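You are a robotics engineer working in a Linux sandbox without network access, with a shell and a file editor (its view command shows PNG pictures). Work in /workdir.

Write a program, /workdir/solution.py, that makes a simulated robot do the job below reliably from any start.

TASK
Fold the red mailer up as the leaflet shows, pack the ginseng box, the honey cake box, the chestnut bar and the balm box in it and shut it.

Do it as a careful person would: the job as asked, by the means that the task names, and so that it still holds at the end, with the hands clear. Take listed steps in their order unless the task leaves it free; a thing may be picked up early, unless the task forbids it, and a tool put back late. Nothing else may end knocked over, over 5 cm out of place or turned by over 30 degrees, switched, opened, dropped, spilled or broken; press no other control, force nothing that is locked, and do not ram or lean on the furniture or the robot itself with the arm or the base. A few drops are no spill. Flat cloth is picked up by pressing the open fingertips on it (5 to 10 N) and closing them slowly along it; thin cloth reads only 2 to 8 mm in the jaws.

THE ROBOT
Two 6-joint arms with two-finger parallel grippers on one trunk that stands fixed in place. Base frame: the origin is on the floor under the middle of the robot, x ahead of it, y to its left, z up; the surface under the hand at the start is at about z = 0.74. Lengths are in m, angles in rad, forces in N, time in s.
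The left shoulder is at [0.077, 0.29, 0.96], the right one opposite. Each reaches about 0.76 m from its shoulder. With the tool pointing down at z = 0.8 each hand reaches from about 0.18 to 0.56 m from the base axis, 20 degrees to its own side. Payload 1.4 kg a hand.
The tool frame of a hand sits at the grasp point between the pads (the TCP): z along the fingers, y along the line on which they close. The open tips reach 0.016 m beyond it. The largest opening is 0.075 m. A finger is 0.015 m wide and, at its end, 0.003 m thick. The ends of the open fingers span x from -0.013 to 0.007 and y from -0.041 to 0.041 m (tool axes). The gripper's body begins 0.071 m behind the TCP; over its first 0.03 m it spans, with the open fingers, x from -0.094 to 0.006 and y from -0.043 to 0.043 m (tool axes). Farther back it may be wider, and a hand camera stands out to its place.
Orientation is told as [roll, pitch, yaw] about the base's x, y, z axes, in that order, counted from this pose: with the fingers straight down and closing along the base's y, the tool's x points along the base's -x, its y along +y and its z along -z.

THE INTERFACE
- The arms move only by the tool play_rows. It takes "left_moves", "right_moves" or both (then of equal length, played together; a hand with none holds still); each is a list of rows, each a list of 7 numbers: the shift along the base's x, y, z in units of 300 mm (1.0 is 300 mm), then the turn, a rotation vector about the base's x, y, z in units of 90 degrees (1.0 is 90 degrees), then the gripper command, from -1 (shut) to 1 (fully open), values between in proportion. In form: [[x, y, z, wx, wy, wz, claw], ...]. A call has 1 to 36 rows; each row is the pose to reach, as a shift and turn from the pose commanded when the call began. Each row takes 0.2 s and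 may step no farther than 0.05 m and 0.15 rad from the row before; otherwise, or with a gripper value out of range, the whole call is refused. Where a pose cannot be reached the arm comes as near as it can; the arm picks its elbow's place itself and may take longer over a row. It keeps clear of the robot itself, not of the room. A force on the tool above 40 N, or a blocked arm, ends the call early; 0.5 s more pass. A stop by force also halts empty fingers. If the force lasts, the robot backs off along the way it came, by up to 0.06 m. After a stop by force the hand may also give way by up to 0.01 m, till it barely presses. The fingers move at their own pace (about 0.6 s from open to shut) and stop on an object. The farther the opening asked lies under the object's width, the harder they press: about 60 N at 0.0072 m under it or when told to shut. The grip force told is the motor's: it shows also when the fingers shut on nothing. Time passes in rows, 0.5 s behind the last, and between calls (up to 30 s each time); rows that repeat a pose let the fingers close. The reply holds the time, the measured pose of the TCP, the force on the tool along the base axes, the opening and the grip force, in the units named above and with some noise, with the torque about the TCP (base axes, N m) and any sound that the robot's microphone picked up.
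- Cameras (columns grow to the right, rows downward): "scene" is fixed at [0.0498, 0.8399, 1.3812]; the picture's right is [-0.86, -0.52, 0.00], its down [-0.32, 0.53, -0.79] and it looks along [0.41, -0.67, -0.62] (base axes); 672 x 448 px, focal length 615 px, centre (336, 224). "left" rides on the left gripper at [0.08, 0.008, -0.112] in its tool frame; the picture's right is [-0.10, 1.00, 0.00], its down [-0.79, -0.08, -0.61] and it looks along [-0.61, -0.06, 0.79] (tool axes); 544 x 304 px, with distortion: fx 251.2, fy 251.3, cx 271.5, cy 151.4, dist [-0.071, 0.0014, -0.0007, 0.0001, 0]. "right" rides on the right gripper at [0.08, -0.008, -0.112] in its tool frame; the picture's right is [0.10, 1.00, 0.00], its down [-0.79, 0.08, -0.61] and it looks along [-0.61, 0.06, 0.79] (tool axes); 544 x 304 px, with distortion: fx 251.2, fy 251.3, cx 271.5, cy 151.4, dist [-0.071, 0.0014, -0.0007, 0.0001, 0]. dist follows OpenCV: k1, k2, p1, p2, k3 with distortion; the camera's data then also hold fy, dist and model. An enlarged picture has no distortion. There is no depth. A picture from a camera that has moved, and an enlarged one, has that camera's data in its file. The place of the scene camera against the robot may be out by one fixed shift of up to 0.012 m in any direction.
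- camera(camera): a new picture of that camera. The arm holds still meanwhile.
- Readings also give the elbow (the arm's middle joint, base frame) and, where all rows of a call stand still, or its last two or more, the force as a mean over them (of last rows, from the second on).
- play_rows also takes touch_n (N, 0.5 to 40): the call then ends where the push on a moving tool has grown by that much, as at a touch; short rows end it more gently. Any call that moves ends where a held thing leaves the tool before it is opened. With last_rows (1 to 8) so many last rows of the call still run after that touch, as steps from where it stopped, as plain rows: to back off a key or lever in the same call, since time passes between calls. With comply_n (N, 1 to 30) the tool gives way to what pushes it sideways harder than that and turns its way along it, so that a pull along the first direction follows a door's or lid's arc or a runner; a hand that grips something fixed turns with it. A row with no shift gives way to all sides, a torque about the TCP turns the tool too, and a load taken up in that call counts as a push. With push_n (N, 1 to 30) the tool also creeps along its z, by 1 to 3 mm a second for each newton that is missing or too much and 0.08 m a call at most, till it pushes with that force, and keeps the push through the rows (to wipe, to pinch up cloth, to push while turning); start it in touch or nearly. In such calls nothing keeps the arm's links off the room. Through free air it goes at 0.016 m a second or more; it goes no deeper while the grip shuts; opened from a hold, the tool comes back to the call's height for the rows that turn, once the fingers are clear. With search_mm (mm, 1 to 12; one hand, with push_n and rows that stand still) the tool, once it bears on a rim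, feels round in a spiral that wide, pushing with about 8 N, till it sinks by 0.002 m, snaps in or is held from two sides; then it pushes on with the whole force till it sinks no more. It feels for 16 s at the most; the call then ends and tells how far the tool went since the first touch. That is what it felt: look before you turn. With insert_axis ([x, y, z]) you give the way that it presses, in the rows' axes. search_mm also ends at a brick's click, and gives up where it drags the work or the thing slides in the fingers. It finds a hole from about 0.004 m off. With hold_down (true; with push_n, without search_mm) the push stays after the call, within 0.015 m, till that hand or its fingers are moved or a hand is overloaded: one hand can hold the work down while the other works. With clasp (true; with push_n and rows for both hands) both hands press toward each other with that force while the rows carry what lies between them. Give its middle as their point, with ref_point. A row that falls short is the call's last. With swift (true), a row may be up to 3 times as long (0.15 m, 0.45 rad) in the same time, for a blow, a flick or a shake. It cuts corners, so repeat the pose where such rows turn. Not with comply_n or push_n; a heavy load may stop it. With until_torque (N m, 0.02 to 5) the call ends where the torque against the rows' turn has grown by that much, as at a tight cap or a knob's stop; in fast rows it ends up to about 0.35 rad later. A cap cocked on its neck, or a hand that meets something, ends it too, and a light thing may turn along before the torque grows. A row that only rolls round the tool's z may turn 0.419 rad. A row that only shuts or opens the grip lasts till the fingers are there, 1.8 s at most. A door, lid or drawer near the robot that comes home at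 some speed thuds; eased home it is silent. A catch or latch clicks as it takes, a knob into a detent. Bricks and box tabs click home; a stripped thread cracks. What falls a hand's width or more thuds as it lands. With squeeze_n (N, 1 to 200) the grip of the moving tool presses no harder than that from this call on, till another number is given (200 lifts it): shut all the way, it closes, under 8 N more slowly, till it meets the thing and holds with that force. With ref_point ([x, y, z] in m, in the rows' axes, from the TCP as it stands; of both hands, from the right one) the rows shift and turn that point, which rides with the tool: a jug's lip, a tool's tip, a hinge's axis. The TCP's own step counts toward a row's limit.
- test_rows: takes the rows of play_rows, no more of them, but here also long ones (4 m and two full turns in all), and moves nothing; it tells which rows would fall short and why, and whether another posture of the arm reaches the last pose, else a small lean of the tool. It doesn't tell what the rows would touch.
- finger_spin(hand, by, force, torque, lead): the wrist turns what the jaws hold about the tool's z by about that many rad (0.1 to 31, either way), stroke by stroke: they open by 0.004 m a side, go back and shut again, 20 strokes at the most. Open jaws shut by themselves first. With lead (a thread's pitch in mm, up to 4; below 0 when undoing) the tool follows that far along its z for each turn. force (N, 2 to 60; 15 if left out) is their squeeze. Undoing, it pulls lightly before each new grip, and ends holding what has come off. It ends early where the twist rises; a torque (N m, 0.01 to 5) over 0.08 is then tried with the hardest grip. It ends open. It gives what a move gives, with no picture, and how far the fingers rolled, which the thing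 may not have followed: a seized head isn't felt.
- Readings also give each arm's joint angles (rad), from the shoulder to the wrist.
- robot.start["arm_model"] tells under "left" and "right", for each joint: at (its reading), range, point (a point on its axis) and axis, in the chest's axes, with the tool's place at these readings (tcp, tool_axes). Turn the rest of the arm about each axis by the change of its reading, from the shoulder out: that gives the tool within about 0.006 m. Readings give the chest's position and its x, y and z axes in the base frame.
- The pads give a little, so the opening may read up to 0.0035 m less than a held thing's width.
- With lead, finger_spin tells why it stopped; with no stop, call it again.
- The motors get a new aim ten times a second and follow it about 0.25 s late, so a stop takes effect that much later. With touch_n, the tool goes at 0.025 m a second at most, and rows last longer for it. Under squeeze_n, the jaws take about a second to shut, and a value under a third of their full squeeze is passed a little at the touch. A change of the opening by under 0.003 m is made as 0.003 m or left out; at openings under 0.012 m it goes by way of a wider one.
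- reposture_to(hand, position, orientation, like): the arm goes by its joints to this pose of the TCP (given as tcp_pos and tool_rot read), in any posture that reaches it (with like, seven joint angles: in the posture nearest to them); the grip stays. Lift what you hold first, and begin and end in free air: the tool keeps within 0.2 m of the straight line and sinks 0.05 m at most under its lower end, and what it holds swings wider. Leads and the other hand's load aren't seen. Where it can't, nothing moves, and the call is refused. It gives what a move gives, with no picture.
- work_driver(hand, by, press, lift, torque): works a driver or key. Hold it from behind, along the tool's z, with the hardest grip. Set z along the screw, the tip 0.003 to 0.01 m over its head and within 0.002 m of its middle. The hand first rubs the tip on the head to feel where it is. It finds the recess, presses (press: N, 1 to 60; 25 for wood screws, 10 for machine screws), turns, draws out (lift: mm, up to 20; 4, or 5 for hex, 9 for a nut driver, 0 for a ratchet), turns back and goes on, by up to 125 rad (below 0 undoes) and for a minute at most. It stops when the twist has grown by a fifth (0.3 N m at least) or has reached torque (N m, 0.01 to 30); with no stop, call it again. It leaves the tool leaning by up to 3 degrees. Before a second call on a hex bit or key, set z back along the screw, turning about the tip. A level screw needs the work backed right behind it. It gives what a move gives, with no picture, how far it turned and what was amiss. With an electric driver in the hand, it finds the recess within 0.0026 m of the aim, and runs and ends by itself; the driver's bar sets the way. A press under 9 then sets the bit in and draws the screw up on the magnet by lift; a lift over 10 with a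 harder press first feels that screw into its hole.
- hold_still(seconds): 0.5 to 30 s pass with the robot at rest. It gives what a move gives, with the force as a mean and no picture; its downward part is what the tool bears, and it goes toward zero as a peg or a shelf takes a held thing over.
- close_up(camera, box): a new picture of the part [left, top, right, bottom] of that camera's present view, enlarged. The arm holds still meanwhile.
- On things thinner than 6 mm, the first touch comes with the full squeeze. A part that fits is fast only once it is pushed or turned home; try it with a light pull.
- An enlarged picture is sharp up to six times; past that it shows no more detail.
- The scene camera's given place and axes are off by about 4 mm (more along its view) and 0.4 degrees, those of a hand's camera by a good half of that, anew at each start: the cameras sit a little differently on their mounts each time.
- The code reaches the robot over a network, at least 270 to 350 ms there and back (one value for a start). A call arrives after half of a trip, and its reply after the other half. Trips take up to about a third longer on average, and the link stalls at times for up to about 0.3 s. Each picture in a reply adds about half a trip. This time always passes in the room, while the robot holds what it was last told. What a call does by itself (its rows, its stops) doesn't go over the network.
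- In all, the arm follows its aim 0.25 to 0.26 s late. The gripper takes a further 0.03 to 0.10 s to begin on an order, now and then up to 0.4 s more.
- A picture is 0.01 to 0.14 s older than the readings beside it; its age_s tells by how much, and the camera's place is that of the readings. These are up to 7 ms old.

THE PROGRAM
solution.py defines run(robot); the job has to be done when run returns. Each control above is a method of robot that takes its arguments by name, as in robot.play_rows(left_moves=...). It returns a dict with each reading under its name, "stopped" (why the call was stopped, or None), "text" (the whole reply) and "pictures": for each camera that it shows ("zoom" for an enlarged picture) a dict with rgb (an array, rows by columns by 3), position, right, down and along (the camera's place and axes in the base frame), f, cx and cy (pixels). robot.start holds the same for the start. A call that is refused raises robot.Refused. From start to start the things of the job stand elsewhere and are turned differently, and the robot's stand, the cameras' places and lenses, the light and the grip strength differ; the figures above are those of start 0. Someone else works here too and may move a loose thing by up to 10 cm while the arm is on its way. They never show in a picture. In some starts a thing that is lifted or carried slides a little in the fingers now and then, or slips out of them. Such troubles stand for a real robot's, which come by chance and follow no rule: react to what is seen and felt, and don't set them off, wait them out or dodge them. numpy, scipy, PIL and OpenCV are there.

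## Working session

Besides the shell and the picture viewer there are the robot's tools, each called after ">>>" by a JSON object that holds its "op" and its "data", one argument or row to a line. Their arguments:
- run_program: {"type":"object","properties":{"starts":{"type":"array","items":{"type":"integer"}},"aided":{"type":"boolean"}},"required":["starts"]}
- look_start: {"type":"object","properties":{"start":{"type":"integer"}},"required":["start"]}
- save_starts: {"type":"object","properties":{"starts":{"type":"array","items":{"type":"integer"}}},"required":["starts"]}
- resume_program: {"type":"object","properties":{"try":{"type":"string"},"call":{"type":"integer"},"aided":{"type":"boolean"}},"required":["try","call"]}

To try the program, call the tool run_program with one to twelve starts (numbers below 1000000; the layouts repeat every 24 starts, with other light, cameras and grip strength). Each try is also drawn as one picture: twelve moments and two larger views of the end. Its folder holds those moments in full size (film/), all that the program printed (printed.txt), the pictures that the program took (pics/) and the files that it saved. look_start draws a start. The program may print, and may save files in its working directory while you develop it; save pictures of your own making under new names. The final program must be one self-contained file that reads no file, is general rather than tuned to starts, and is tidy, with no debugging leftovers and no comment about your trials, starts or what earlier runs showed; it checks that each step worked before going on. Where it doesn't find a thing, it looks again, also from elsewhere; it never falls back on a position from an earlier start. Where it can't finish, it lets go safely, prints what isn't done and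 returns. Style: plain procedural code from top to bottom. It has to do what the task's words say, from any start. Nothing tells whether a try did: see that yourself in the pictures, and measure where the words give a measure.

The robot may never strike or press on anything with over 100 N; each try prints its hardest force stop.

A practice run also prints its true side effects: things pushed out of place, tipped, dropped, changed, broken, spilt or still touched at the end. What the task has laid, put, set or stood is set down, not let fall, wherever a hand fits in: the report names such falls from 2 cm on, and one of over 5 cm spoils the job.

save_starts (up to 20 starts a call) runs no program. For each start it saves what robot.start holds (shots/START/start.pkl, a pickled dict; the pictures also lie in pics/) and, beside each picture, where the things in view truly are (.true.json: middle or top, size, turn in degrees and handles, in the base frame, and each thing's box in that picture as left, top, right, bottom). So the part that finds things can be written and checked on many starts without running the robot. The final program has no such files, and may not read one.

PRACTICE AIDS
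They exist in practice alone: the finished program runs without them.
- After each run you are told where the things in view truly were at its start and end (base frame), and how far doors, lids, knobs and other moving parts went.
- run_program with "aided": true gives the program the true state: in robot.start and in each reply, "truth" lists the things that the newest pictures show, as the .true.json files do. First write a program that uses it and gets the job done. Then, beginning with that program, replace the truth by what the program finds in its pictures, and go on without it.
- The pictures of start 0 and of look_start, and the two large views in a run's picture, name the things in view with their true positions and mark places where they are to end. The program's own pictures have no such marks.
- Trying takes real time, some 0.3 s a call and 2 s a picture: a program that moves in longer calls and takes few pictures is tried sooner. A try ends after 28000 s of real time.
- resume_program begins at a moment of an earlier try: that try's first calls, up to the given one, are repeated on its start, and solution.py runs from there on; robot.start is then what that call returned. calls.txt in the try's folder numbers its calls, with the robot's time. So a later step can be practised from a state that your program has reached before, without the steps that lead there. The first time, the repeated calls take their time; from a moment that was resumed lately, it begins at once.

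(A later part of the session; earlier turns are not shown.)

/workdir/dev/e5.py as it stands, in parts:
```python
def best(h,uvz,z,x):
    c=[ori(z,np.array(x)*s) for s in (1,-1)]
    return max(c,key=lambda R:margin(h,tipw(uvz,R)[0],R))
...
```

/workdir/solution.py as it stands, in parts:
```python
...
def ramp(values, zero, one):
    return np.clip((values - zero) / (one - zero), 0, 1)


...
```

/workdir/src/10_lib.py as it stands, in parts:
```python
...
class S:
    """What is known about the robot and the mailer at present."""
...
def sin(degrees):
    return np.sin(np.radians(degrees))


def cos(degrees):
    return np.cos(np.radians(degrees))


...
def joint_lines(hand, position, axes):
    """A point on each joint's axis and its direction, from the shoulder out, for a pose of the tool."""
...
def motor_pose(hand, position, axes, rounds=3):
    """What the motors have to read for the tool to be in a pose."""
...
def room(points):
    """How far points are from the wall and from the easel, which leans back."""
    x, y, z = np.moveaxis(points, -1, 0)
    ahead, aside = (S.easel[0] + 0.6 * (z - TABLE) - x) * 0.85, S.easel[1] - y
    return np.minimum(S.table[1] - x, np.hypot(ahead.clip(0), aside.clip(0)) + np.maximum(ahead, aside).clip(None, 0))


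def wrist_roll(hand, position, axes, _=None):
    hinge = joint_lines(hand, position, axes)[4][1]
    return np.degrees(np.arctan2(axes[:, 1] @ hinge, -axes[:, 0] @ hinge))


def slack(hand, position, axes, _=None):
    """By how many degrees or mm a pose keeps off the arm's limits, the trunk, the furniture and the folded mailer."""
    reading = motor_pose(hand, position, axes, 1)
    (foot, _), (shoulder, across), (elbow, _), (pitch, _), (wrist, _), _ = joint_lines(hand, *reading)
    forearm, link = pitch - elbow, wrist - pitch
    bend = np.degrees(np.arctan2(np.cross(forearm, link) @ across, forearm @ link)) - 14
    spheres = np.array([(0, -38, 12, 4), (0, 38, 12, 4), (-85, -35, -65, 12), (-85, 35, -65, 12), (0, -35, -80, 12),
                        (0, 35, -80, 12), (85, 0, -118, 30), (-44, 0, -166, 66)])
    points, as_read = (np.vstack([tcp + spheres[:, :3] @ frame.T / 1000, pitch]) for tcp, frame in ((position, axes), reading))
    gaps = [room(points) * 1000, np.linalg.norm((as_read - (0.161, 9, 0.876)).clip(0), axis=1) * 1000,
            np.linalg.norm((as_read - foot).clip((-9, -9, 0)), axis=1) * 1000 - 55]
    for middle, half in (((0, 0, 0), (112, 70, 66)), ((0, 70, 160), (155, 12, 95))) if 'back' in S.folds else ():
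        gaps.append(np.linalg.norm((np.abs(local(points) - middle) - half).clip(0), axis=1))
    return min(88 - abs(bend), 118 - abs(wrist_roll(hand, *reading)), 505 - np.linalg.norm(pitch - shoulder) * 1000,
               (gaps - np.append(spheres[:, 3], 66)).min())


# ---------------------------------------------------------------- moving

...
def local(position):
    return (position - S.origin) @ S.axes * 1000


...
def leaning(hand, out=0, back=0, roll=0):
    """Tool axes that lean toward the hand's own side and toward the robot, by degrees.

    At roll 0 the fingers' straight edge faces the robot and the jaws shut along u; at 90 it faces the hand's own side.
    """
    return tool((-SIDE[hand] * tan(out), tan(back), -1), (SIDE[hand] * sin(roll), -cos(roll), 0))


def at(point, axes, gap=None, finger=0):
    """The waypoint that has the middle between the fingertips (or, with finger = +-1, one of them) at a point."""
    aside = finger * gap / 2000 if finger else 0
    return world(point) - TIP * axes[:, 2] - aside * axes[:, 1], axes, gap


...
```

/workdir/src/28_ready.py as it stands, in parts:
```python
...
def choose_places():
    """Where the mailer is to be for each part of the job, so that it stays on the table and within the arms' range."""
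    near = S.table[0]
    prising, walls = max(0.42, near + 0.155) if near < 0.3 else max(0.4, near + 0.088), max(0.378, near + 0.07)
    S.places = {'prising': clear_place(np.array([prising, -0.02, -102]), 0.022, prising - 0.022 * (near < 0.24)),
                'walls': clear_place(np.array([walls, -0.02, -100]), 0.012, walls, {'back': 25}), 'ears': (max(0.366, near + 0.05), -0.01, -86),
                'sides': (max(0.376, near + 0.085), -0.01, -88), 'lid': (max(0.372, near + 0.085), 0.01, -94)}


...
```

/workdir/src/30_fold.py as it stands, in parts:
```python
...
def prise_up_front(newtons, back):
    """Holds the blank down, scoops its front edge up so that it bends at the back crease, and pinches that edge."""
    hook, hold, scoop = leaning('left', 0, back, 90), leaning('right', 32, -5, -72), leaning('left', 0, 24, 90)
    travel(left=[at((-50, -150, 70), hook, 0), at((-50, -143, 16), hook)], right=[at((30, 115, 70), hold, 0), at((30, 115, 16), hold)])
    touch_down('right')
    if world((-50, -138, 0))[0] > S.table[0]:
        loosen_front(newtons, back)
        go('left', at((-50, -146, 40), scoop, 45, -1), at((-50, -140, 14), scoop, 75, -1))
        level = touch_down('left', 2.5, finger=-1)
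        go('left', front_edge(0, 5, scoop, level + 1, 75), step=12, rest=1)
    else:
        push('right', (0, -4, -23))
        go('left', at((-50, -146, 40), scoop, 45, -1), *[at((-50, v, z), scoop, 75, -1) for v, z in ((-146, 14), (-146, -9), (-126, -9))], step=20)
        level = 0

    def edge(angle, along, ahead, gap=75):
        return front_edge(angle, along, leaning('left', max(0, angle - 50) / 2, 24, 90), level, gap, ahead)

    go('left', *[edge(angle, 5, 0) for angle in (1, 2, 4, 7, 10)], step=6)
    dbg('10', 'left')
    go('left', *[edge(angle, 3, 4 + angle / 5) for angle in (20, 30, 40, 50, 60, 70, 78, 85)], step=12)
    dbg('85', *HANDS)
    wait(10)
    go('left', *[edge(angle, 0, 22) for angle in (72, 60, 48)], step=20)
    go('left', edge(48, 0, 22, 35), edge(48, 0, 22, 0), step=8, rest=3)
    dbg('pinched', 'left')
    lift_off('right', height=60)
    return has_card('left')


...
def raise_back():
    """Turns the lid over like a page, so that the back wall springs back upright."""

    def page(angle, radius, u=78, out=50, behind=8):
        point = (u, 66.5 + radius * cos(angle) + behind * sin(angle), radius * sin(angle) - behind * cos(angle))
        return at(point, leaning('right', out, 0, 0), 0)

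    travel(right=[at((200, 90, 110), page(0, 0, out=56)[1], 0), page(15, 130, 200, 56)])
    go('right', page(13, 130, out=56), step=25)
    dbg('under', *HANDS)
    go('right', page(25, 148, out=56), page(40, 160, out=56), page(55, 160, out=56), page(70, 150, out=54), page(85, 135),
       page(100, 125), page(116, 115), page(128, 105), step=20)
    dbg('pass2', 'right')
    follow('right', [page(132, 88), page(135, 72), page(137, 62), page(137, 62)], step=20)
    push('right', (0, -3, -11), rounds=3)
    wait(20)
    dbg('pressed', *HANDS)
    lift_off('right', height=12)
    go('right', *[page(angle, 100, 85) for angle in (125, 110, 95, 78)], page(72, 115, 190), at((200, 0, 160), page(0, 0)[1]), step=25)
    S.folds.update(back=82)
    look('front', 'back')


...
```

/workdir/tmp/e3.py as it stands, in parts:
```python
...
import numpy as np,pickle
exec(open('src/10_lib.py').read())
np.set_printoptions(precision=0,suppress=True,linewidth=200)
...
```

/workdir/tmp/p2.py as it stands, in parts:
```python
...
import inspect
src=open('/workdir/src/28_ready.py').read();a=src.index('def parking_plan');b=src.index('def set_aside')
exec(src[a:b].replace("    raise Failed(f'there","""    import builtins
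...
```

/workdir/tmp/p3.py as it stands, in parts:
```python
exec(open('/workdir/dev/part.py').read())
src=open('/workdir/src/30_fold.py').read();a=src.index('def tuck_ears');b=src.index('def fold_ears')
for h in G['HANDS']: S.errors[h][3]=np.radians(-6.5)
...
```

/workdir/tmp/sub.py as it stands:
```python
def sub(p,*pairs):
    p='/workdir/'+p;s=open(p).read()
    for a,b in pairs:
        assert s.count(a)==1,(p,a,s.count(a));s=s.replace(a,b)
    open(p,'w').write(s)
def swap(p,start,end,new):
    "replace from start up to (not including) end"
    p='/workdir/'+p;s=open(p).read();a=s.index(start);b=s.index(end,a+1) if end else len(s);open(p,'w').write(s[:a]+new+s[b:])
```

```bash
cd /workdir && python3 - <<'E'
exec(open('tmp/sub.py').read())
swap('src/10_lib.py','def slack(','# ---------------------------------------------------------------- moving','''def hull(hand, position, axes):
    """The middles and radii (mm) of spheres that enclose a hand and its wrist."""
    spheres = np.array([(0, -38, 12, 4), (0, 38, 12, 4), (-85, -35, -65, 12), (-85, 35, -65, 12), (0, -35, -80, 12),
                        (0, 35, -80, 12), (85, 0, -118, 30), (-44, 0, -166, 66)])
    pitch = joint_lines(hand, position, axes)[3][0]
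    return np.vstack([position + spheres[:, :3] @ axes.T / 1000, pitch]), np.append(spheres[:, 3], 66)


def arm_slack(hand, position, axes, _=None):
    """By how many degrees or mm a pose keeps off the arm's limits and the robot's trunk."""
    reading = motor_pose(hand, position, axes, 1)
    (foot, _), (shoulder, across), (elbow, _), (pitch, _), (wrist, _), _ = joint_lines(hand, *reading)
    forearm, link, (points, radii) = pitch - elbow, wrist - pitch, hull(hand, *reading)
    bend = np.degrees(np.arctan2(np.cross(forearm, link) @ across, forearm @ link)) - 14
    gaps = [np.linalg.norm((points - (0.161, 9, 0.876)).clip(0), axis=1), np.linalg.norm((points - foot).clip((-9, -9, 0)), axis=1) - 0.055]
    return min(88 - abs(bend), 118 - abs(wrist_roll(hand, *reading)), 505 - np.linalg.norm(pitch - shoulder) * 1000,
               (np.multiply(gaps, 1000) - radii).min())


def slack(hand, position, axes, _=None):
    """As arm_slack, but also off the furniture and the folded mailer."""
    points, radii = hull(hand, position, axes)
    gaps = [room(points) * 1000]
    for middle, half in (((0, 0, 0), (112, 70, 66)), ((0, 70, 160), (155, 12, 95))) if 'back' in S.folds else ():
        gaps.append(np.linalg.norm((np.abs(local(points) - middle) - half).clip(0), axis=1))
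    return min(arm_slack(hand, position, axes), (gaps - radii).min())


def first_in_reach(hand, choices, waypoints):
    """The first choice for which the arm easily reaches all of waypoints(choice), or else the best."""
    return max(choices, key=lambda choice: min(5, *[arm_slack(hand, *waypoint) for waypoint in waypoints(choice)]))


''')
sub('src/30_fold.py',
("""    hook, hold, scoop = leaning('left', 0, back, 90), leaning('right', 32, -5, -72), leaning('left', 0, 24, 90)
""","""    slope = first_in_reach('left', (24, 22, 20, 18), lambda slope: [at((-50, -143, 0), leaning('left', 0, slope, 90), 75, -1)])
    hook, hold, scoop = leaning('left', 0, back, 90), leaning('right', 32, -5, -72), leaning('left', 0, slope, 90)
"""),
("max(0, angle - 50) / 2, 24, 90), level, gap, ahead)","max(0, angle - 50) / 2, min(24, slope + angle / 3), 90), level, gap, ahead)"),
("""    def page(angle, radius, u=78, out=50, behind=8):
        point = (u, 66.5 + radius * cos(angle) + behind * sin(angle), radius * sin(angle) - behind * cos(angle))
        return at(point, leaning('right', out, 0, 0), 0)

""","""    back = first_in_reach('right', (0, 3, 6, 9), lambda back: [at((u, v, 40), leaning('right', 56, back, 0)) for u, v in ((200, 192), (78, 204))])

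    def page(angle, radius, u=78, out=50, behind=8):
        point = (u, 66.5 + radius * cos(angle) + behind * sin(angle), radius * sin(angle) - behind * cos(angle))
        return at(point, leaning('right', out, back * ramp(angle, 85, 40), 0), 0)

"""),
('''    """Turns the lid over like a page, so that the back wall springs back upright."""

''','''    """Turns the lid over like a page, so that the back wall springs back upright."""
'''))
sub('src/28_ready.py',("'lid': (max(0.372, near + 0.085), 0.01, -94)","'lid': (max(0.372, near + 0.078), 0.01, -94)"))
E
cat src/*.py dev/harness.py dev/which.py dev/full.py > solution.py; (python3 dev/mock.py 6 18 22 1 off=-6 > tmp/m1.txt 2>&1 &  python3 dev/mock.py 0 2 18 1 off=6 > tmp/m2.txt 2>&1; wait); for f in tmp/m1.txt tmp/m2.txt; do tr '\n' ' ' < $f | sed 's/layout/\n/g; s/  */ /g; s/\[[^]]*\]//g' | cut -c1-260; done; python3 tmp/smoke.py 2>&1 | tail -5; rm -f tmp/v[0-9]*_*.pkl tmp/state_*.pkl
```

```text
 6 ear: arms=20(52) 45: lreach=12 45: lreach=12 45: lreach=12 pinched: lJ=2(j4) (10, 54, 99): lreach=-3 time 970 cpu 24   
 18 ear: arms=21(52) time 1009 cpu 31   
 22 ear: arms=21(52) time 1040 cpu 35   
 1 ear: arms=21(52) time 972 cpu 26   

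 0 10: slab=3(l2) time 1040 cpu 36   
 2 10: slab=3(l2) time 996 cpu 31   
 18 10: slab=3(l2) time 1009 cpu 32   
 1 time 957 cpu 26   
cal 3
look 5
inside 0
search 2
step 0
```

>>> {"op": "run_program", "data": {
  "starts": [1,3,5,10,12,14,15,2,6,17,18,22],
  "aided": true
}}

```text
start 1: the program ran to its end; ended at 1248 s after 556 calls; force stops 0; side effects: none; picture: runs/058_start1/film.png
truly, at the start (base frame, m): red mailer middle [0.386, -0.005, 0.741], turned -101.0 degrees; ginseng box middle [0.338, 0.414, 0.749], turned 51.0 degrees; red mailer inside top [0.39, -0.005, 0.743], turned -101.0 degrees; honey cake box middle [0.509, 0.345, 0.749], turned -76.0 degrees; chestnut bar middle [0.357, -0.369, 0.748], turned 150.0 degrees; balm box middle [0.644, -0.298, 0.749], turned -138.0 degrees; red mailer left front ear middle [0.318, 0.147, 0.741], turned to -0.0 degrees (shut 90.0, open 0.0); green lead middle [0.397, -0.575, 0.743]; red mailer front wall middle [0.29, 0.015, 0.741], turned to 0.0 degrees (shut 90.0, open 0.0); red mailer left outer wall middle [0.414, 0.133, 0.741], turned to 0.0 degrees (shut 90.0, open 0.0); red mailer left wall top middle [0.42, 0.167, 0.741], turned to 0.0 degrees (shut 90.0, open 0.0); red plug middle [0.398, -0.641, 0.746], turned -90.0 degrees; red mailer left inner wall middle [0.427, 0.201, 0.741], turned to 0.0 degrees (shut 90.0, open 0.0); red lead middle [0.292, -0.667, 0.743]; green plug middle [0.503, -0.549, 0.746], turned -90.0 degrees; green plug middle [0.503, -0.601, 0.746], turned -90.0 degrees
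truly, at the end (base frame, m): red mailer left wall top middle [0.383, 0.115, 0.805], turned to 89.5 degrees (shut 90.0, open 0.0); red mailer right wall top middle [0.369, -0.095, 0.805], turned to 89.6 degrees (shut 90.0, open 0.0); red mailer left outer wall middle [0.384, 0.118, 0.773], turned to 89.6 degrees (shut 90.0, open 0.0); red mailer left inner wall middle [0.383, 0.111, 0.774], turned to 89.9 degrees (shut 90.0, open 0.0); green lead middle [0.397, -0.575, 0.743]; red mailer left lid wing middle [0.382, 0.105, 0.779], turned to 94.8 degrees (shut 90.0, open 0.0); red mailer right outer wall middle [0.369, -0.099, 0.773], turned to 89.6 degrees (shut 90.0, open 0.0); red mailer right inner wall middle [0.37, -0.091, 0.774], turned to 89.8 degrees (shut 90.0, open 0.0); red mailer right lid wing middle [0.37, -0.085, 0.779], turned to 94.0 degrees (shut 90.0, open 0.0); green plug middle [0.503, -0.549, 0.746], turned -90.0 degrees; red plug middle [0.398, -0.641, 0.746], turned -90.0 degrees; red lead middle [0.292, -0.667, 0.743]; green plug middle [0.503, -0.601, 0.746], turned -90.0 degrees; red mailer lid middle [0.377, 0.01, 0.802], turned to 91.0 degrees (shut 90.0, open 0.0); red mailer front wall middle [0.31, 0.014, 0.773], turned to 89.3 degrees (shut 90.0, open 0.0); red mailer tuck flap middle [0.313, 0.014, 0.772], turned to 88.6 degrees (shut 90.0, open 0.0)
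truly, parts that move: red mailer left front ear turns from 90 (shut) to 0 (open) degrees: -0 at the start, -9.6 to 152.6 on the way, 89.6 at the end; red mailer front wall turns from 90 (shut) to 0 (open) degrees: 0 at the start, 0 to 139.5 on the way, 89.3 at the end; red mailer left outer wall turns from 90 (shut) to 0 (open) degrees: 0 at the start, -0.1 to 90.4 on the way, 89.6 at the end; red mailer left wall top turns from 90 (shut) to 0 (open) degrees: 0 at the start, -0.1 to 99.4 on the way, 89.5 at the end; red mailer left inner wall turns from 90 (shut) to 0 (open) degrees: 0 at the start, 0 to 110.4 on the way, 89.9 at the end; red mailer right wall top turns from 90 (shut) to 0 (open) degrees: 0 at the start, -0.1 to 90.1 on the way, 89.6 at the end; red mailer right outer wall turns from 90 (shut) to 0 (open) degrees: 0 at the start, 0 to 90.4 on the way, 89.6 at the end; red mailer right inner wall turns from 90 (shut) to 0 (open) degrees: 0 at the start, 0 to 107.4 on the way, 89.8 at the end

start 3: the program ran to its end; ended at 1154 s after 509 calls; force stops 0; side effects: none; picture: runs/058_start3/film.png
truly, at the start (base frame, m): red mailer middle [0.404, 0.015, 0.741], turned -120.0 degrees; ginseng box middle [0.495, 0.322, 0.749], turned -164.0 degrees; red mailer inside top [0.408, 0.013, 0.743], turned -120.0 degrees; honey cake box middle [0.333, 0.414, 0.749], turned 158.0 degrees; chestnut bar middle [0.457, -0.37, 0.748], turned -7.0 degrees; balm box middle [0.566, -0.268, 0.749], turned -164.0 degrees; red mailer right outer wall middle [0.335, -0.107, 0.741], turned to 0.0 degrees (shut 90.0, open 0.0); red mailer left front ear middle [0.387, 0.18, 0.741], turned to -0.0 degrees (shut 90.0, open 0.0); red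 mailer right wall top middle [0.318, -0.137, 0.741], turned to 0.0 degrees (shut 90.0, open 0.0); red mailer right front ear middle [0.254, -0.054, 0.741], turned to -0.0 degrees (shut 90.0, open 0.0); red mailer right inner wall middle [0.301, -0.167, 0.741], turned to 0.0 degrees (shut 90.0, open 0.0); red mailer right back ear middle [0.422, -0.15, 0.741], turned to 0.0 degrees (shut 90.0, open 0.0); red mailer front wall middle [0.319, 0.063, 0.741], turned to 0.0 degrees (shut 90.0, open 0.0); red mailer left outer wall middle [0.473, 0.137, 0.741], turned to 0.0 degrees (shut 90.0, open 0.0); red mailer left wall top middle [0.49, 0.167, 0.741], turned to 0.0 degrees (shut 90.0, open 0.0); red mailer left inner wall middle [0.507, 0.197, 0.741], turned to 0.0 degrees (shut 90.0, open 0.0)
truly, at the end (base frame, m): red mailer middle [0.385, 0.015, 0.741], turned -94.0 degrees; red mailer left wall top middle [0.392, 0.12, 0.805], turned to 89.4 degrees (shut 90.0, open 0.0); red mailer right wall top middle [0.377, -0.09, 0.805], turned to 89.8 degrees (shut 90.0, open 0.0); red mailer left lid wing middle [0.39, 0.109, 0.791], turned to 96.4 degrees (shut 90.0, open 0.0); red mailer left outer wall middle [0.393, 0.123, 0.773], turned to 89.6 degrees (shut 90.0, open 0.0); red mailer right outer wall middle [0.377, -0.093, 0.773], turned to 89.6 degrees (shut 90.0, open 0.0); red mailer right lid wing middle [0.376, -0.078, 0.791], turned to 98.3 degrees (shut 90.0, open 0.0); green lead middle [0.397, -0.625, 0.743]; red mailer tuck flap middle [0.322, 0.02, 0.794], turned to 95.1 degrees (shut 90.0, open 0.0); green plug middle [0.503, -0.599, 0.746], turned -90.0 degrees; red mailer lid middle [0.388, 0.015, 0.814], turned to 82.8 degrees (shut 90.0, open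 0.0); red mailer front wall middle [0.318, 0.02, 0.773], turned to 89.3 degrees (shut 90.0, open 0.0); mailer leaflet middle [0.689, 0.376, 0.873], turned -89.0 degrees; red plug middle [0.398, -0.691, 0.746], turned -90.0 degrees; green plug middle [0.503, -0.651, 0.746], turned -90.0 degrees; red mailer back wall middle [0.451, 0.01, 0.773], turned to 89.1 degrees (shut 90.0, open 0.0)
truly, parts that move: red mailer right outer wall turns from 90 (shut) to 0 (open) degrees: 0 at the start, 0 to 90.4 on the way, 89.6 at the end; red mailer left front ear turns from 90 (shut) to 0 (open) degrees: -0 at the start, -6.1 to 151.2 on the way, 89.6 at the end; red mailer right wall top turns from 90 (shut) to 0 (open) degrees: 0 at the start, -0.1 to 99.5 on the way, 89.8 at the end; red mailer right front ear turns from 90 (shut) to 0 (open) degrees: -0 at the start, -6.1 to 151.5 on the way, 89.6 at the end; red mailer right inner wall turns from 90 (shut) to 0 (open) degrees: 0 at the start, 0 to 102.9 on the way, 89.6 at the end; red mailer right back ear turns from 90 (shut) to 0 (open) degrees: 0 at the start, -18.4 to 152.3 on the way, 89.6 at the end; red mailer front wall turns from 90 (shut) to 0 (open) degrees: 0 at the start, 0 to 137.8 on the way, 89.3 at the end; red mailer left outer wall turns from 90 (shut) to 0 (open) degrees: 0 at the start, -0.1 to 90.4 on the way, 89.6 at the end

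start 5: the program ran to its end; ended at 1219 s after 535 calls; force stops 1, the hardest at 40 N; side effects: none; picture: runs/058_start5/film.png
truly, at the start (base frame, m): red mailer middle [0.389, 0.006, 0.741], turned -77.0 degrees; ginseng box middle [0.296, 0.407, 0.749], turned 102.0 degrees; red mailer inside top [0.393, 0.007, 0.743], turned -77.0 degrees; honey cake box middle [0.452, 0.342, 0.749], turned 100.0 degrees; chestnut bar middle [0.638, -0.144, 0.748], turned 173.0 degrees; balm box middle [0.618, -0.306, 0.749], turned 162.0 degrees; green lead middle [0.397, -0.575, 0.743]; red mailer left front ear middle [0.264, 0.114, 0.741], turned to -0.0 degrees (shut 90.0, open 0.0); red mailer left wall top middle [0.349, 0.176, 0.741], turned to 0.0 degrees (shut 90.0, open 0.0); red mailer left inner wall middle [0.341, 0.209, 0.741], turned to 0.0 degrees (shut 90.0, open 0.0); red mailer left outer wall middle [0.357, 0.142, 0.741], turned to 0.0 degrees (shut 90.0, open 0.0); red lead middle [0.292, -0.667, 0.743]; red plug middle [0.398, -0.641, 0.746], turned -90.0 degrees; green plug middle [0.503, -0.549, 0.746], turned -90.0 degrees; red mailer left back ear middle [0.452, 0.159, 0.741], turned to 0.0 degrees (shut 90.0, open 0.0); red mailer front wall middle [0.294, -0.017, 0.741], turned to 0.0 degrees (shut 90.0, open 0.0)
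truly, at the end (base frame, m): red mailer middle [0.383, 0.012, 0.741], turned -97.0 degrees; red mailer left wall top middle [0.396, 0.116, 0.805], turned to 88.1 degrees (shut 90.0, open 0.0); red mailer right wall top middle [0.369, -0.093, 0.805], turned to 89.5 degrees (shut 90.0, open 0.0); red mailer left outer wall middle [0.396, 0.119, 0.773], turned to 89.6 degrees (shut 90.0, open 0.0); red mailer left lid wing middle [0.393, 0.103, 0.791], turned to 102.2 degrees (shut 90.0, open 0.0); green lead middle [0.397, -0.575, 0.743]; red mailer right outer wall middle [0.369, -0.096, 0.773], turned to 89.6 degrees (shut 90.0, open 0.0); red mailer right lid wing middle [0.369, -0.083, 0.791], turned to 93.6 degrees (shut 90.0, open 0.0); green plug middle [0.503, -0.549, 0.746], turned -90.0 degrees; red plug middle [0.398, -0.641, 0.746], turned -90.0 degrees; red mailer tuck flap middle [0.321, 0.02, 0.795], turned to 95.0 degrees (shut 90.0, open 0.0); red lead middle [0.292, -0.667, 0.743]; red mailer lid middle [0.386, 0.011, 0.814], turned to 82.9 degrees (shut 90.0, open 0.0); green plug middle [0.503, -0.601, 0.746], turned -90.0 degrees; red mailer front wall middle [0.316, 0.02, 0.773], turned to 89.6 degrees (shut 90.0, open 0.0); mailer leaflet middle [0.685, 0.422, 0.873], turned -91.0 degrees
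truly, parts that move: red mailer left front ear turns from 90 (shut) to 0 (open) degrees: -0 at the start, -4.9 to 151.4 on the way, 89.6 at the end; red mailer left wall top turns from 90 (shut) to 0 (open) degrees: 0 at the start, -0.1 to 99.1 on the way, 88.1 at the end; red mailer left inner wall turns from 90 (shut) to 0 (open) degrees: 0 at the start, 0 to 108.1 on the way, 91.2 at the end; red mailer left outer wall turns from 90 (shut) to 0 (open) degrees: 0 at the start, -0.1 to 90.4 on the way, 89.6 at the end; red mailer left back ear turns from 90 (shut) to 0 (open) degrees: 0 at the start, -16.8 to 148.9 on the way, 89.6 at the end; red mailer front wall turns from 90 (shut) to 0 (open) degrees: 0 at the start, 0 to 137.2 on the way, 89.6 at the end; red mailer right front ear turns from 90 (shut) to 0 (open) degrees: -0 at the start, -4.9 to 153.1 on the way, 89.6 at the end; red mailer right outer wall turns from 90 (shut) to 0 (open) degrees: 0 at the start, 0 to 90.4 on the way, 89.6 at the end

start 10: the program ran to its end; ended at 1253 s after 539 calls; force stops 0; side effects: none; picture: runs/058_start10/film.png
truly, at the start (base frame, m): red mailer middle [0.379, -0.14, 0.741], turned -61.0 degrees; ginseng box middle [0.344, 0.227, 0.749], turned 100.0 degrees; red mailer inside top [0.382, -0.138, 0.743], turned -61.0 degrees; honey cake box middle [0.451, 0.382, 0.749], turned -119.0 degrees; chestnut bar middle [0.463, -0.451, 0.748], turned -48.0 degrees; balm box middle [0.256, -0.371, 0.749], turned 132.0 degrees; red mailer left inner wall middle [0.278, 0.044, 0.741], turned to 0.0 degrees (shut 90.0, open 0.0); red mailer left wall top middle [0.294, 0.014, 0.741], turned to 0.0 degrees (shut 90.0, open 0.0);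 red mailer left back ear middle [0.398, 0.025, 0.741], turned to 0.0 degrees (shut 90.0, open 0.0); red mailer left outer wall middle [0.311, -0.017, 0.741], turned to 0.0 degrees (shut 90.0, open 0.0); red mailer left front ear middle [0.229, -0.068, 0.741], turned to -0.0 degrees (shut 90.0, open 0.0); red mailer left lid wing middle [0.492, 0.061, 0.741], turned to 0.0 degrees (shut 90.0, open 0.0); red mailer front wall middle [0.293, -0.187, 0.741], turned to 0.0 degrees (shut 90.0, open 0.0); red mailer right front ear middle [0.359, -0.304, 0.741], turned to -0.0 degrees (shut 90.0, open 0.0); red mailer back wall middle [0.465, -0.092, 0.741], turned to -0.0 degrees (shut 90.0, open 0.0); red mailer right outer wall middle [0.447, -0.262, 0.741], turned to 0.0 degrees (shut 90.0, open 0.0)
truly, at the end (base frame, m): red mailer middle [0.384, 0.006, 0.741], turned -97.0 degrees; red mailer left wall top middle [0.397, 0.111, 0.805], turned to 88.9 degrees (shut 90.0, open 0.0); red mailer right wall top middle [0.372, -0.098, 0.804], turned to 91.4 degrees (shut 90.0, open 0.0); red mailer left lid wing middle [0.393, 0.101, 0.79], turned to 95.1 degrees (shut 90.0, open 0.0); red mailer left outer wall middle [0.397, 0.114, 0.773], turned to 89.6 degrees (shut 90.0, open 0.0); mailer leaflet middle [0.61, 0.328, 0.873], turned -93.0 degrees; red mailer right outer wall middle [0.371, -0.101, 0.773], turned to 89.6 degrees (shut 90.0, open 0.0); red mailer right lid wing middle [0.371, -0.085, 0.79], turned to 100.9 degrees (shut 90.0, open 0.0); red mailer tuck flap middle [0.322, 0.014, 0.793], turned to 95.5 degrees (shut 90.0, open 0.0); red mailer lid middle [0.387, 0.006, 0.813], turned to 82.5 degrees (shut 90.0, open 0.0); green lead middle [0.347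, -0.675, 0.743]; red mailer front wall middle [0.318, 0.014, 0.773], turned to 89.1 degrees (shut 90.0, open 0.0); green plug middle [0.453, -0.649, 0.746], turned -90.0 degrees; red mailer back wall middle [0.451, -0.002, 0.773], turned to 89.9 degrees (shut 90.0, open 0.0); green plug middle [0.453, -0.701, 0.746], turned -90.0 degrees
truly, parts that move: red mailer left inner wall turns from 90 (shut) to 0 (open) degrees: 0 at the start, 0 to 110.2 on the way, 90.5 at the end; red mailer left wall top turns from 90 (shut) to 0 (open) degrees: 0 at the start, -0.2 to 99.1 on the way, 88.9 at the end; red mailer left back ear turns from 90 (shut) to 0 (open) degrees: 0 at the start, -18.2 to 149 on the way, 89.6 at the end; red mailer left outer wall turns from 90 (shut) to 0 (open) degrees: 0 at the start, -0.1 to 90.4 on the way, 89.6 at the end; red mailer left front ear turns from 90 (shut) to 0 (open) degrees: -0 at the start, -5.7 to 90.7 on the way, 89.6 at the end; red mailer left lid wing turns from 90 (shut) to 0 (open) degrees: 0 at the start, 0 to 159.8 on the way, 95.1 at the end; red mailer front wall turns from 90 (shut) to 0 (open) degrees: 0 at the start, 0 to 137.6 on the way, 89.1 at the end; red mailer right front ear turns from 90 (shut) to 0 (open) degrees: -0 at the start, -5.7 to 152.7 on the way, 89.6 at the end

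start 12: the program ran to its end; ended at 1320 s after 561 calls; force stops 0; side effects: none; picture: runs/058_start12/film.png
truly, at the start (base frame, m): red mailer middle [0.324, -0.07, 0.741], turned -90.0 degrees; ginseng box middle [0.244, 0.278, 0.749], turned 104.0 degrees; red mailer inside top [0.328, -0.07, 0.743], turned -90.0 degrees; honey cake box middle [0.438, 0.292, 0.749], turned -36.0 degrees; chestnut bar middle [0.364, -0.455, 0.748], turned 127.0 degrees; balm box middle [0.479, -0.441, 0.749], turned -108.0 degrees; red mailer right outer wall middle [0.323, -0.21, 0.741], turned to 0.0 degrees (shut 90.0, open 0.0); red mailer right wall top middle [0.323, -0.245, 0.741], turned to 0.0 degrees (shut 90.0, open 0.0); red mailer left front ear middle [0.229, 0.066, 0.741], turned to -0.0 degrees (shut 90.0, open 0.0); red mailer left outer wall middle [0.325, 0.07, 0.741], turned to 0.0 degrees (shut 90.0, open 0.0); red mailer right inner wall middle [0.323, -0.279, 0.741], turned to 0.0 degrees (shut 90.0, open 0.0); red mailer right back ear middle [0.42, -0.206, 0.741], turned to 0.0 degrees (shut 90.0, open 0.0); red mailer left wall top middle [0.326, 0.105, 0.741], turned to 0.0 degrees (shut 90.0, open 0.0); red mailer front wall middle [0.226, -0.069, 0.741], turned to 0.0 degrees (shut 90.0, open 0.0); red mailer right front ear middle [0.226, -0.204, 0.741], turned to -0.0 degrees (shut 90.0, open 0.0); red mailer left inner wall middle [0.326, 0.139, 0.741], turned to 0.0 degrees (shut 90.0, open 0.0)
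truly, at the end (base frame, m): red mailer left wall top middle [0.383, 0.114, 0.805], turned to 89.2 degrees (shut 90.0, open 0.0); red mailer right wall top middle [0.37, -0.096, 0.804], turned to 91.0 degrees (shut 90.0, open 0.0); red mailer left outer wall middle [0.383, 0.117, 0.773], turned to 89.6 degrees (shut 90.0, open 0.0); red mailer left inner wall middle [0.383, 0.11, 0.774], turned to 90.2 degrees (shut 90.0, open 0.0); red mailer left lid wing middle [0.382, 0.103, 0.779], turned to 97.8 degrees (shut 90.0, open 0.0); red mailer right outer wall middle [0.37, -0.099, 0.773], turned to 89.6 degrees (shut 90.0, open 0.0); red mailer right inner wall middle [0.37, -0.092, 0.773], turned to 88.3 degrees (shut 90.0, open 0.0); red mailer right lid wing middle [0.371, -0.085, 0.779], turned to 96.2 degrees (shut 90.0, open 0.0); green lead middle [0.347, -0.625, 0.743]; mailer leaflet middle [0.631, 0.381, 0.873], turned -90.0 degrees; green plug middle [0.453, -0.599, 0.746], turned -90.0 degrees; red mailer lid middle [0.377, 0.009, 0.802], turned to 91.5 degrees (shut 90.0, open 0.0); red mailer front wall middle [0.31, 0.013, 0.773], turned to 89.4 degrees (shut 90.0, open 0.0); red mailer tuck flap middle [0.313, 0.013, 0.772], turned to 88.1 degrees (shut 90.0, open 0.0); green plug middle [0.453, -0.651, 0.746], turned -90.0 degrees; red plug middle [0.348, -0.691, 0.746], turned -90.0 degrees
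truly, parts that move: red mailer right outer wall turns from 90 (shut) to 0 (open) degrees: 0 at the start, 0 to 90.4 on the way, 89.6 at the end; red mailer right wall top turns from 90 (shut) to 0 (open) degrees: 0 at the start, -0.1 to 99.4 on the way, 91 at the end; red mailer left front ear turns from 90 (shut) to 0 (open) degrees: -0 at the start, -5.2 to 151.9 on the way, 89.6 at the end; red mailer left outer wall turns from 90 (shut) to 0 (open) degrees: 0 at the start, -0.1 to 90.4 on the way, 89.6 at the end; red mailer right inner wall turns from 90 (shut) to 0 (open) degrees: 0 at the start, 0 to 105.7 on the way, 88.3 at the end; red mailer right back ear turns from 90 (shut) to 0 (open) degrees: 0 at the start, -18.1 to 153.6 on the way, 89.6 at the end; red mailer left wall top turns from 90 (shut) to 0 (open) degrees: 0 at the start, -0.1 to 99.1 on the way, 89.2 at the end; red mailer front wall turns from 90 (shut) to 0 (open) degrees: 0 at the start, 0 to 137.3 on the way, 89.4 at the end

start 14: the program ran to its end; ended at 753 s after 342 calls; force stops 4, the hardest at 48 N; side effects: none; picture: runs/058_start14/film.png
truly, at the start (base frame, m): red mailer middle [0.371, -0.005, 0.741], turned -87.0 degrees; ginseng box middle [0.35, 0.323, 0.749], turned 115.0 degrees; red mailer inside top [0.374, -0.004, 0.743], turned -87.0 degrees; honey cake box middle [0.474, 0.348, 0.749], turned -3.0 degrees; chestnut bar middle [0.419, -0.356, 0.748], turned -17.0 degrees; balm box middle [0.591, -0.282, 0.749], turned -93.0 degrees; red mailer right front ear middle [0.281, -0.144, 0.741], turned to -0.0 degrees (shut 90.0, open 0.0); red mailer left front ear middle [0.267, 0.125, 0.741], turned to -0.0 degrees (shut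 90.0, open 0.0); red mailer left outer wall middle [0.363, 0.135, 0.741], turned to 0.0 degrees (shut 90.0, open 0.0); red mailer right outer wall middle [0.378, -0.144, 0.741], turned to 0.0 degrees (shut 90.0, open 0.0); red mailer left wall top middle [0.361, 0.17, 0.741], turned to 0.0 degrees (shut 90.0, open 0.0); red mailer right wall top middle [0.38, -0.179, 0.741], turned to 0.0 degrees (shut 90.0, open 0.0); red mailer left inner wall middle [0.359, 0.204, 0.741], turned to 0.0 degrees (shut 90.0, open 0.0); red mailer right inner wall middle [0.382, -0.214, 0.741], turned to 0.0 degrees (shut 90.0, open 0.0); red mailer front wall middle [0.273, -0.01, 0.741], turned to 0.0 degrees (shut 90.0, open 0.0); red mailer left back ear middle [0.46, 0.135, 0.741], turned to 0.0 degrees (shut 90.0, open 0.0)
truly, at the end (base frame, m): red mailer middle [0.375, -0.02, 0.741], turned -91.0 degrees; ginseng box middle [0.344, 0.347, 0.749], turned 130.0 degrees; red mailer inside top [0.379, -0.02, 0.743], turned -91.0 degrees; honey cake box middle [0.474, 0.348, 0.749], turned -3.0 degrees; chestnut bar middle [0.419, -0.356, 0.748], turned -17.0 degrees; balm box middle [0.591, -0.282, 0.749], turned -93.0 degrees; red mailer right inner wall middle [0.372, -0.209, 0.802], turned to 1.1 degrees (shut 90.0, open 0.0); red mailer right wall top middle [0.372, -0.182, 0.781], turned to 1.0 degrees (shut 90.0, open 0.0); red mailer right lid wing middle [0.442, -0.142, 0.871], turned to 0.6 degrees (shut 90.0, open 0.0); red mailer right outer wall middle [0.373, -0.154, 0.76], turned to 36.2 degrees (shut 90.0, open 0.0); red mailer left lid wing middle [0.446, 0.099, 0.871], turned to 1.2 degrees (shut 90.0, open 0.0); red mailer right front ear middle [0.336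, -0.124, 0.772], turned to 91.7 degrees (shut 90.0, open 0.0); red mailer left wall top middle [0.376, 0.085, 0.804], turned to 92.1 degrees (shut 90.0, open 0.0); red mailer right back ear middle [0.41, -0.126, 0.773], turned to 88.7 degrees (shut 90.0, open 0.0); red mailer left outer wall middle [0.376, 0.088, 0.773], turned to 89.6 degrees (shut 90.0, open 0.0); red mailer left inner wall middle [0.376, 0.081, 0.773], turned to 87.2 degrees (shut 90.0, open 0.0)
truly, parts that move: red mailer right front ear turns from 90 (shut) to 0 (open) degrees: -0 at the start, -6.1 to 92.1 on the way, 91.7 at the end; red mailer left front ear turns from 90 (shut) to 0 (open) degrees: -0 at the start, -6.1 to 152.6 on the way, 89.6 at the end; red mailer left outer wall turns from 90 (shut) to 0 (open) degrees: 0 at the start, -0.1 to 90.4 on the way, 89.6 at the end; red mailer right outer wall turns from 90 (shut) to 0 (open) degrees: 0 at the start, 0 to 81.5 on the way, 36.2 at the end; red mailer left wall top turns from 90 (shut) to 0 (open) degrees: 0 at the start, -0.1 to 99.5 on the way, 92.1 at the end; red mailer right wall top turns from 90 (shut) to 0 (open) degrees: 0 at the start, -0.1 to 6.5 on the way, 1 at the end; red mailer left inner wall turns from 90 (shut) to 0 (open) degrees: 0 at the start, 0 to 101.6 on the way, 87.2 at the end; red mailer right inner wall turns from 90 (shut) to 0 (open) degrees: 0 at the start, 0 to 5.7 on the way, 1.1 at the end

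start 15: the program ran to its end; ended at 1141 s after 519 calls; force stops 0; side effects: none; picture: runs/058_start15/film.png
truly, at the start (base frame, m): red mailer middle [0.431, -0.093, 0.741], turned -108.0 degrees; ginseng box middle [0.488, 0.276, 0.749], turned 34.0 degrees; red mailer inside top [0.435, -0.094, 0.743], turned -108.0 degrees; honey cake box middle [0.358, 0.439, 0.749], turned 168.0 degrees; chestnut bar middle [0.373, -0.432, 0.748], turned -118.0 degrees; balm box middle [0.53, -0.423, 0.749], turned -53.0 degrees; red mailer right front ear middle [0.298, -0.192, 0.741], turned to -0.0 degrees (shut 90.0, open 0.0); red mailer right outer wall middle [0.388, -0.227, 0.741], turned to 0.0 degrees (shut 90.0, open 0.0); red mailer right wall top middle [0.378, -0.26, 0.741], turned to 0.0 degrees (shut 90.0, open 0.0); red mailer right inner wall middle [0.367, -0.293, 0.741], turned to 0.0 degrees (shut 90.0, open 0.0); red mailer right back ear middle [0.482, -0.251, 0.741], turned to 0.0 degrees (shut 90.0, open 0.0); red mailer front wall middle [0.338, -0.064, 0.741], turned to 0.0 degrees (shut 90.0, open 0.0); red mailer back wall middle [0.524, -0.123, 0.741], turned to -0.0 degrees (shut 90.0, open 0.0); red mailer right lid wing middle [0.581, -0.268, 0.741], turned to 0.0 degrees (shut 90.0, open 0.0); mailer leaflet middle [0.666, 0.339, 0.873], turned -88.0 degrees; red mailer left front ear middle [0.38, 0.065, 0.741], turned to -0.0 degrees (shut 90.0, open 0.0)
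truly, at the end (base frame, m): red mailer right wall top middle [0.358, -0.109, 0.805], turned to 88.6 degrees (shut 90.0, open 0.0); red mailer left wall top middle [0.392, 0.098, 0.805], turned to 88.2 degrees (shut 90.0, open 0.0); red mailer right outer wall middle [0.357, -0.113, 0.773], turned to 89.6 degrees (shut 90.0, open 0.0); red mailer right inner wall middle [0.358, -0.106, 0.774], turned to 90.7 degrees (shut 90.0, open 0.0); red mailer right lid wing middle [0.36, -0.099, 0.779], turned to 94.4 degrees (shut 90.0, open 0.0); red mailer left outer wall middle [0.393, 0.102, 0.773], turned to 89.6 degrees (shut 90.0, open 0.0); red mailer left inner wall middle [0.392, 0.094, 0.774], turned to 91.1 degrees (shut 90.0, open 0.0); red mailer left lid wing middle [0.391, 0.089, 0.779], turned to 92.7 degrees (shut 90.0, open 0.0); mailer leaflet middle [0.666, 0.339, 0.873], turned -88.0 degrees; red mailer lid middle [0.376, -0.006, 0.802], turned to 91.5 degrees (shut 90.0, open 0.0); green lead middle [0.397, -0.675, 0.743]; red mailer front wall middle [0.309, 0.005, 0.773], turned to 89.4 degrees (shut 90.0, open 0.0); red mailer tuck flap middle [0.312, 0.005, 0.772], turned to 88.0 degrees (shut 90.0, open 0.0); green plug middle [0.503, -0.649, 0.746], turned -90.0 degrees; red mailer back wall middle [0.44, -0.016, 0.773], turned to 90.5 degrees (shut 90.0, open 0.0)
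truly, parts that move: red mailer right front ear turns from 90 (shut) to 0 (open) degrees: -0 at the start, -5.8 to 153.3 on the way, 89.6 at the end; red mailer right outer wall turns from 90 (shut) to 0 (open) degrees: 0 at the start, 0 to 90.4 on the way, 89.6 at the end; red mailer right wall top turns from 90 (shut) to 0 (open) degrees: 0 at the start, -0.1 to 99.5 on the way, 88.6 at the end; red mailer right inner wall turns from 90 (shut) to 0 (open) degrees: 0 at the start, 0 to 109.8 on the way, 90.7 at the end; red mailer right back ear turns from 90 (shut) to 0 (open) degrees: 0 at the start, -17.2 to 151.5 on the way, 89.6 at the end; red mailer front wall turns from 90 (shut) to 0 (open) degrees: 0 at the start, 0 to 137.6 on the way, 89.4 at the end; red mailer back wall turns from 90 (shut) to 0 (open) degrees: -0 at the start, -0 to 143.6 on the way, 90.5 at the end; red mailer right lid wing turns from 90 (shut) to 0 (open) degrees: 0 at the start, -10.7 to 160.1 on the way, 94.4 at the end

start 2: the program ran to its end; ended at 1284 s after 556 calls; force stops 0; side effects: none; picture: runs/058_start2/film.png
truly, at the start (base frame, m): red mailer middle [0.298, -0.003, 0.741], turned -77.0 degrees; ginseng box middle [0.423, 0.474, 0.749], turned 144.0 degrees; red mailer inside top [0.302, -0.003, 0.743], turned -77.0 degrees; honey cake box middle [0.345, 0.336, 0.749], turned 105.0 degrees; chestnut bar middle [0.325, -0.359, 0.748], turned 124.0 degrees; balm box middle [0.556, -0.227, 0.749], turned -12.0 degrees; red mailer left outer wall middle [0.266, 0.133, 0.741], turned to 0.0 degrees (shut 90.0, open 0.0); red mailer left wall top middle [0.258, 0.167, 0.741], turned to 0.0 degrees (shut 90.0, open 0.0); red mailer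 right front ear middle [0.234, -0.157, 0.741], turned to -0.0 degrees (shut 90.0, open 0.0); red mailer left front ear middle [0.173, 0.106, 0.741], turned to -0.0 degrees (shut 90.0, open 0.0); red mailer left inner wall middle [0.25, 0.2, 0.741], turned to 0.0 degrees (shut 90.0, open 0.0); red mailer right outer wall middle [0.33, -0.14, 0.741], turned to 0.0 degrees (shut 90.0, open 0.0); red mailer front wall middle [0.203, -0.026, 0.741], turned to 0.0 degrees (shut 90.0, open 0.0); red mailer right wall top middle [0.338, -0.174, 0.741], turned to 0.0 degrees (shut 90.0, open 0.0); red mailer left back ear middle [0.361, 0.15, 0.741], turned to 0.0 degrees (shut 90.0, open 0.0); red mailer right inner wall middle [0.345, -0.207, 0.741], turned to 0.0 degrees (shut 90.0, open 0.0)
truly, at the end (base frame, m): red mailer middle [0.38, 0.013, 0.741], turned -96.0 degrees; red mailer left wall top middle [0.391, 0.118, 0.805], turned to 89.4 degrees (shut 90.0, open 0.0); red mailer right wall top middle [0.368, -0.091, 0.805], turned to 89.1 degrees (shut 90.0, open 0.0); red mailer left outer wall middle [0.392, 0.121, 0.773], turned to 89.6 degrees (shut 90.0, open 0.0); red mailer left lid wing middle [0.387, 0.098, 0.788], turned to 120.9 degrees (shut 90.0, open 0.0); red mailer right outer wall middle [0.368, -0.095, 0.773], turned to 89.6 degrees (shut 90.0, open 0.0); red mailer right lid wing middle [0.366, -0.081, 0.785], turned to 94.5 degrees (shut 90.0, open 0.0); mailer leaflet middle [0.634, 0.376, 0.873], turned -89.0 degrees; green lead middle [0.347, -0.625, 0.743]; green plug middle [0.453, -0.599, 0.746], turned -90.0 degrees; red mailer tuck flap middle [0.316, 0.02, 0.784], turned to 93.9 degrees (shut 90.0, open 0.0); red mailer lid middle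 [0.38, 0.013, 0.808], turned to 85.4 degrees (shut 90.0, open 0.0); red mailer front wall middle [0.313, 0.021, 0.773], turned to 89.4 degrees (shut 90.0, open 0.0); green plug middle [0.453, -0.651, 0.746], turned -90.0 degrees; red plug middle [0.348, -0.691, 0.746], turned -90.0 degrees; red mailer back wall middle [0.445, 0.006, 0.773], turned to 91.2 degrees (shut 90.0, open 0.0)
truly, parts that move: red mailer left outer wall turns from 90 (shut) to 0 (open) degrees: 0 at the start, -0.1 to 90.4 on the way, 89.6 at the end; red mailer left wall top turns from 90 (shut) to 0 (open) degrees: 0 at the start, -0.1 to 99.5 on the way, 89.4 at the end; red mailer right front ear turns from 90 (shut) to 0 (open) degrees: -0 at the start, -10.1 to 90.8 on the way, 89.6 at the end; red mailer left front ear turns from 90 (shut) to 0 (open) degrees: -0 at the start, -10.1 to 153 on the way, 89.6 at the end; red mailer left inner wall turns from 90 (shut) to 0 (open) degrees: 0 at the start, 0 to 105.6 on the way, 90 at the end; red mailer right outer wall turns from 90 (shut) to 0 (open) degrees: 0 at the start, 0 to 90.4 on the way, 89.6 at the end; red mailer front wall turns from 90 (shut) to 0 (open) degrees: 0 at the start, 0 to 139.7 on the way, 89.4 at the end; red mailer right wall top turns from 90 (shut) to 0 (open) degrees: 0 at the start, -0.1 to 99.4 on the way, 89.1 at the end

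start 6: the program ran to its end; ended at 125 s after 63 calls; force stops 0; side effects: none; picture: runs/058_start6/film.png
truly, at the start (base frame, m): red mailer middle [0.454, -0.11, 0.741], turned -108.0 degrees; ginseng box middle [0.532, 0.359, 0.749], turned -130.0 degrees; red mailer inside top [0.458, -0.111, 0.743], turned -108.0 degrees; honey cake box middle [0.616, 0.18, 0.749], turned 103.0 degrees; chestnut bar middle [0.49, -0.419, 0.748], turned 160.0 degrees; balm box middle [0.649, -0.443, 0.749], turned 120.0 degrees; red mailer right front ear middle [0.321, -0.208, 0.741], turned to -0.0 degrees (shut 90.0, open 0.0); red mailer front wall middle [0.361, -0.08, 0.741], turned to 0.0 degrees (shut 90.0, open 0.0); red mailer right outer wall middle [0.411, -0.243, 0.741], turned to 0.0 degrees (shut 90.0, open 0.0); red mailer right wall top middle [0.401, -0.276, 0.741], turned to 0.0 degrees (shut 90.0, open 0.0); red mailer right inner wall middle [0.39, -0.309, 0.741], turned to 0.0 degrees (shut 90.0, open 0.0); red mailer left front ear middle [0.404, 0.048, 0.741], turned to -0.0 degrees (shut 90.0, open 0.0); red mailer right back ear middle [0.505, -0.268, 0.741], turned to 0.0 degrees (shut 90.0, open 0.0); red mailer back wall middle [0.548, -0.14, 0.741], turned to -0.0 degrees (shut 90.0, open 0.0); red mailer left outer wall middle [0.497, 0.023, 0.741], turned to 0.0 degrees (shut 90.0, open 0.0); red mailer left wall top middle [0.508, 0.057, 0.741], turned to 0.0 degrees (shut 90.0, open 0.0)
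truly, at the end (base frame, m): red mailer middle [0.454, -0.11, 0.741], turned -108.0 degrees; ginseng box middle [0.532, 0.359, 0.749], turned -130.0 degrees; red mailer inside top [0.458, -0.111, 0.743], turned -108.0 degrees; honey cake box middle [0.616, 0.18, 0.749], turned 103.0 degrees; chestnut bar middle [0.49, -0.419, 0.748], turned 160.0 degrees; balm box middle [0.649, -0.443, 0.749], turned 120.0 degrees; red mailer right inner wall middle [0.39, -0.309, 0.741], turned to 0.0 degrees (shut 90.0, open 0.0); red mailer right wall top middle [0.401, -0.276, 0.741], turned to 0.0 degrees (shut 90.0, open 0.0); red mailer right front ear middle [0.321, -0.208, 0.741], turned to -0.0 degrees (shut 90.0, open 0.0); red mailer right outer wall middle [0.411, -0.243, 0.741], turned to 0.0 degrees (shut 90.0, open 0.0); red mailer right back ear middle [0.505, -0.268, 0.741], turned to 0.0 degrees (shut 90.0, open 0.0); red mailer front wall middle [0.361, -0.08, 0.741], turned to 0.0 degrees (shut 90.0, open 0.0); red mailer right lid wing middle [0.604, -0.285, 0.741], turned to 0.0 degrees (shut 90.0, open 0.0); red mailer back wall middle [0.548, -0.14, 0.741], turned to -0.0 degrees (shut 90.0, open 0.0); red mailer left front ear middle [0.404, 0.048, 0.741], turned to -0.0 degrees (shut 90.0, open 0.0); red mailer left inner wall middle [0.519, 0.089, 0.741], turned to 0.0 degrees (shut 90.0, open 0.0)
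truly, parts that move: red mailer right front ear turns from 90 (shut) to 0 (open) degrees: -0 at the start, -0 to -0 on the way, -0 at the end; red mailer front wall turns from 90 (shut) to 0 (open) degrees: 0 at the start, 0 to 0 on the way, 0 at the end; red mailer right outer wall turns from 90 (shut) to 0 (open) degrees: 0 at the start, 0 to 0 on the way, 0 at the end; red mailer right wall top turns from 90 (shut) to 0 (open) degrees: 0 at the start, 0 to 0 on the way, 0 at the end; red mailer right inner wall turns from 90 (shut) to 0 (open) degrees: 0 at the start, 0 to 0 on the way, 0 at the end; red mailer left front ear turns from 90 (shut) to 0 (open) degrees: -0 at the start, -0 to -0 on the way, -0 at the end; red mailer right back ear turns from 90 (shut) to 0 (open) degrees: 0 at the start, 0 to 0 on the way, 0 at the end; red mailer back wall turns from 90 (shut) to 0 (open) degrees: -0 at the start, -0 to -0 on the way, -0 at the end

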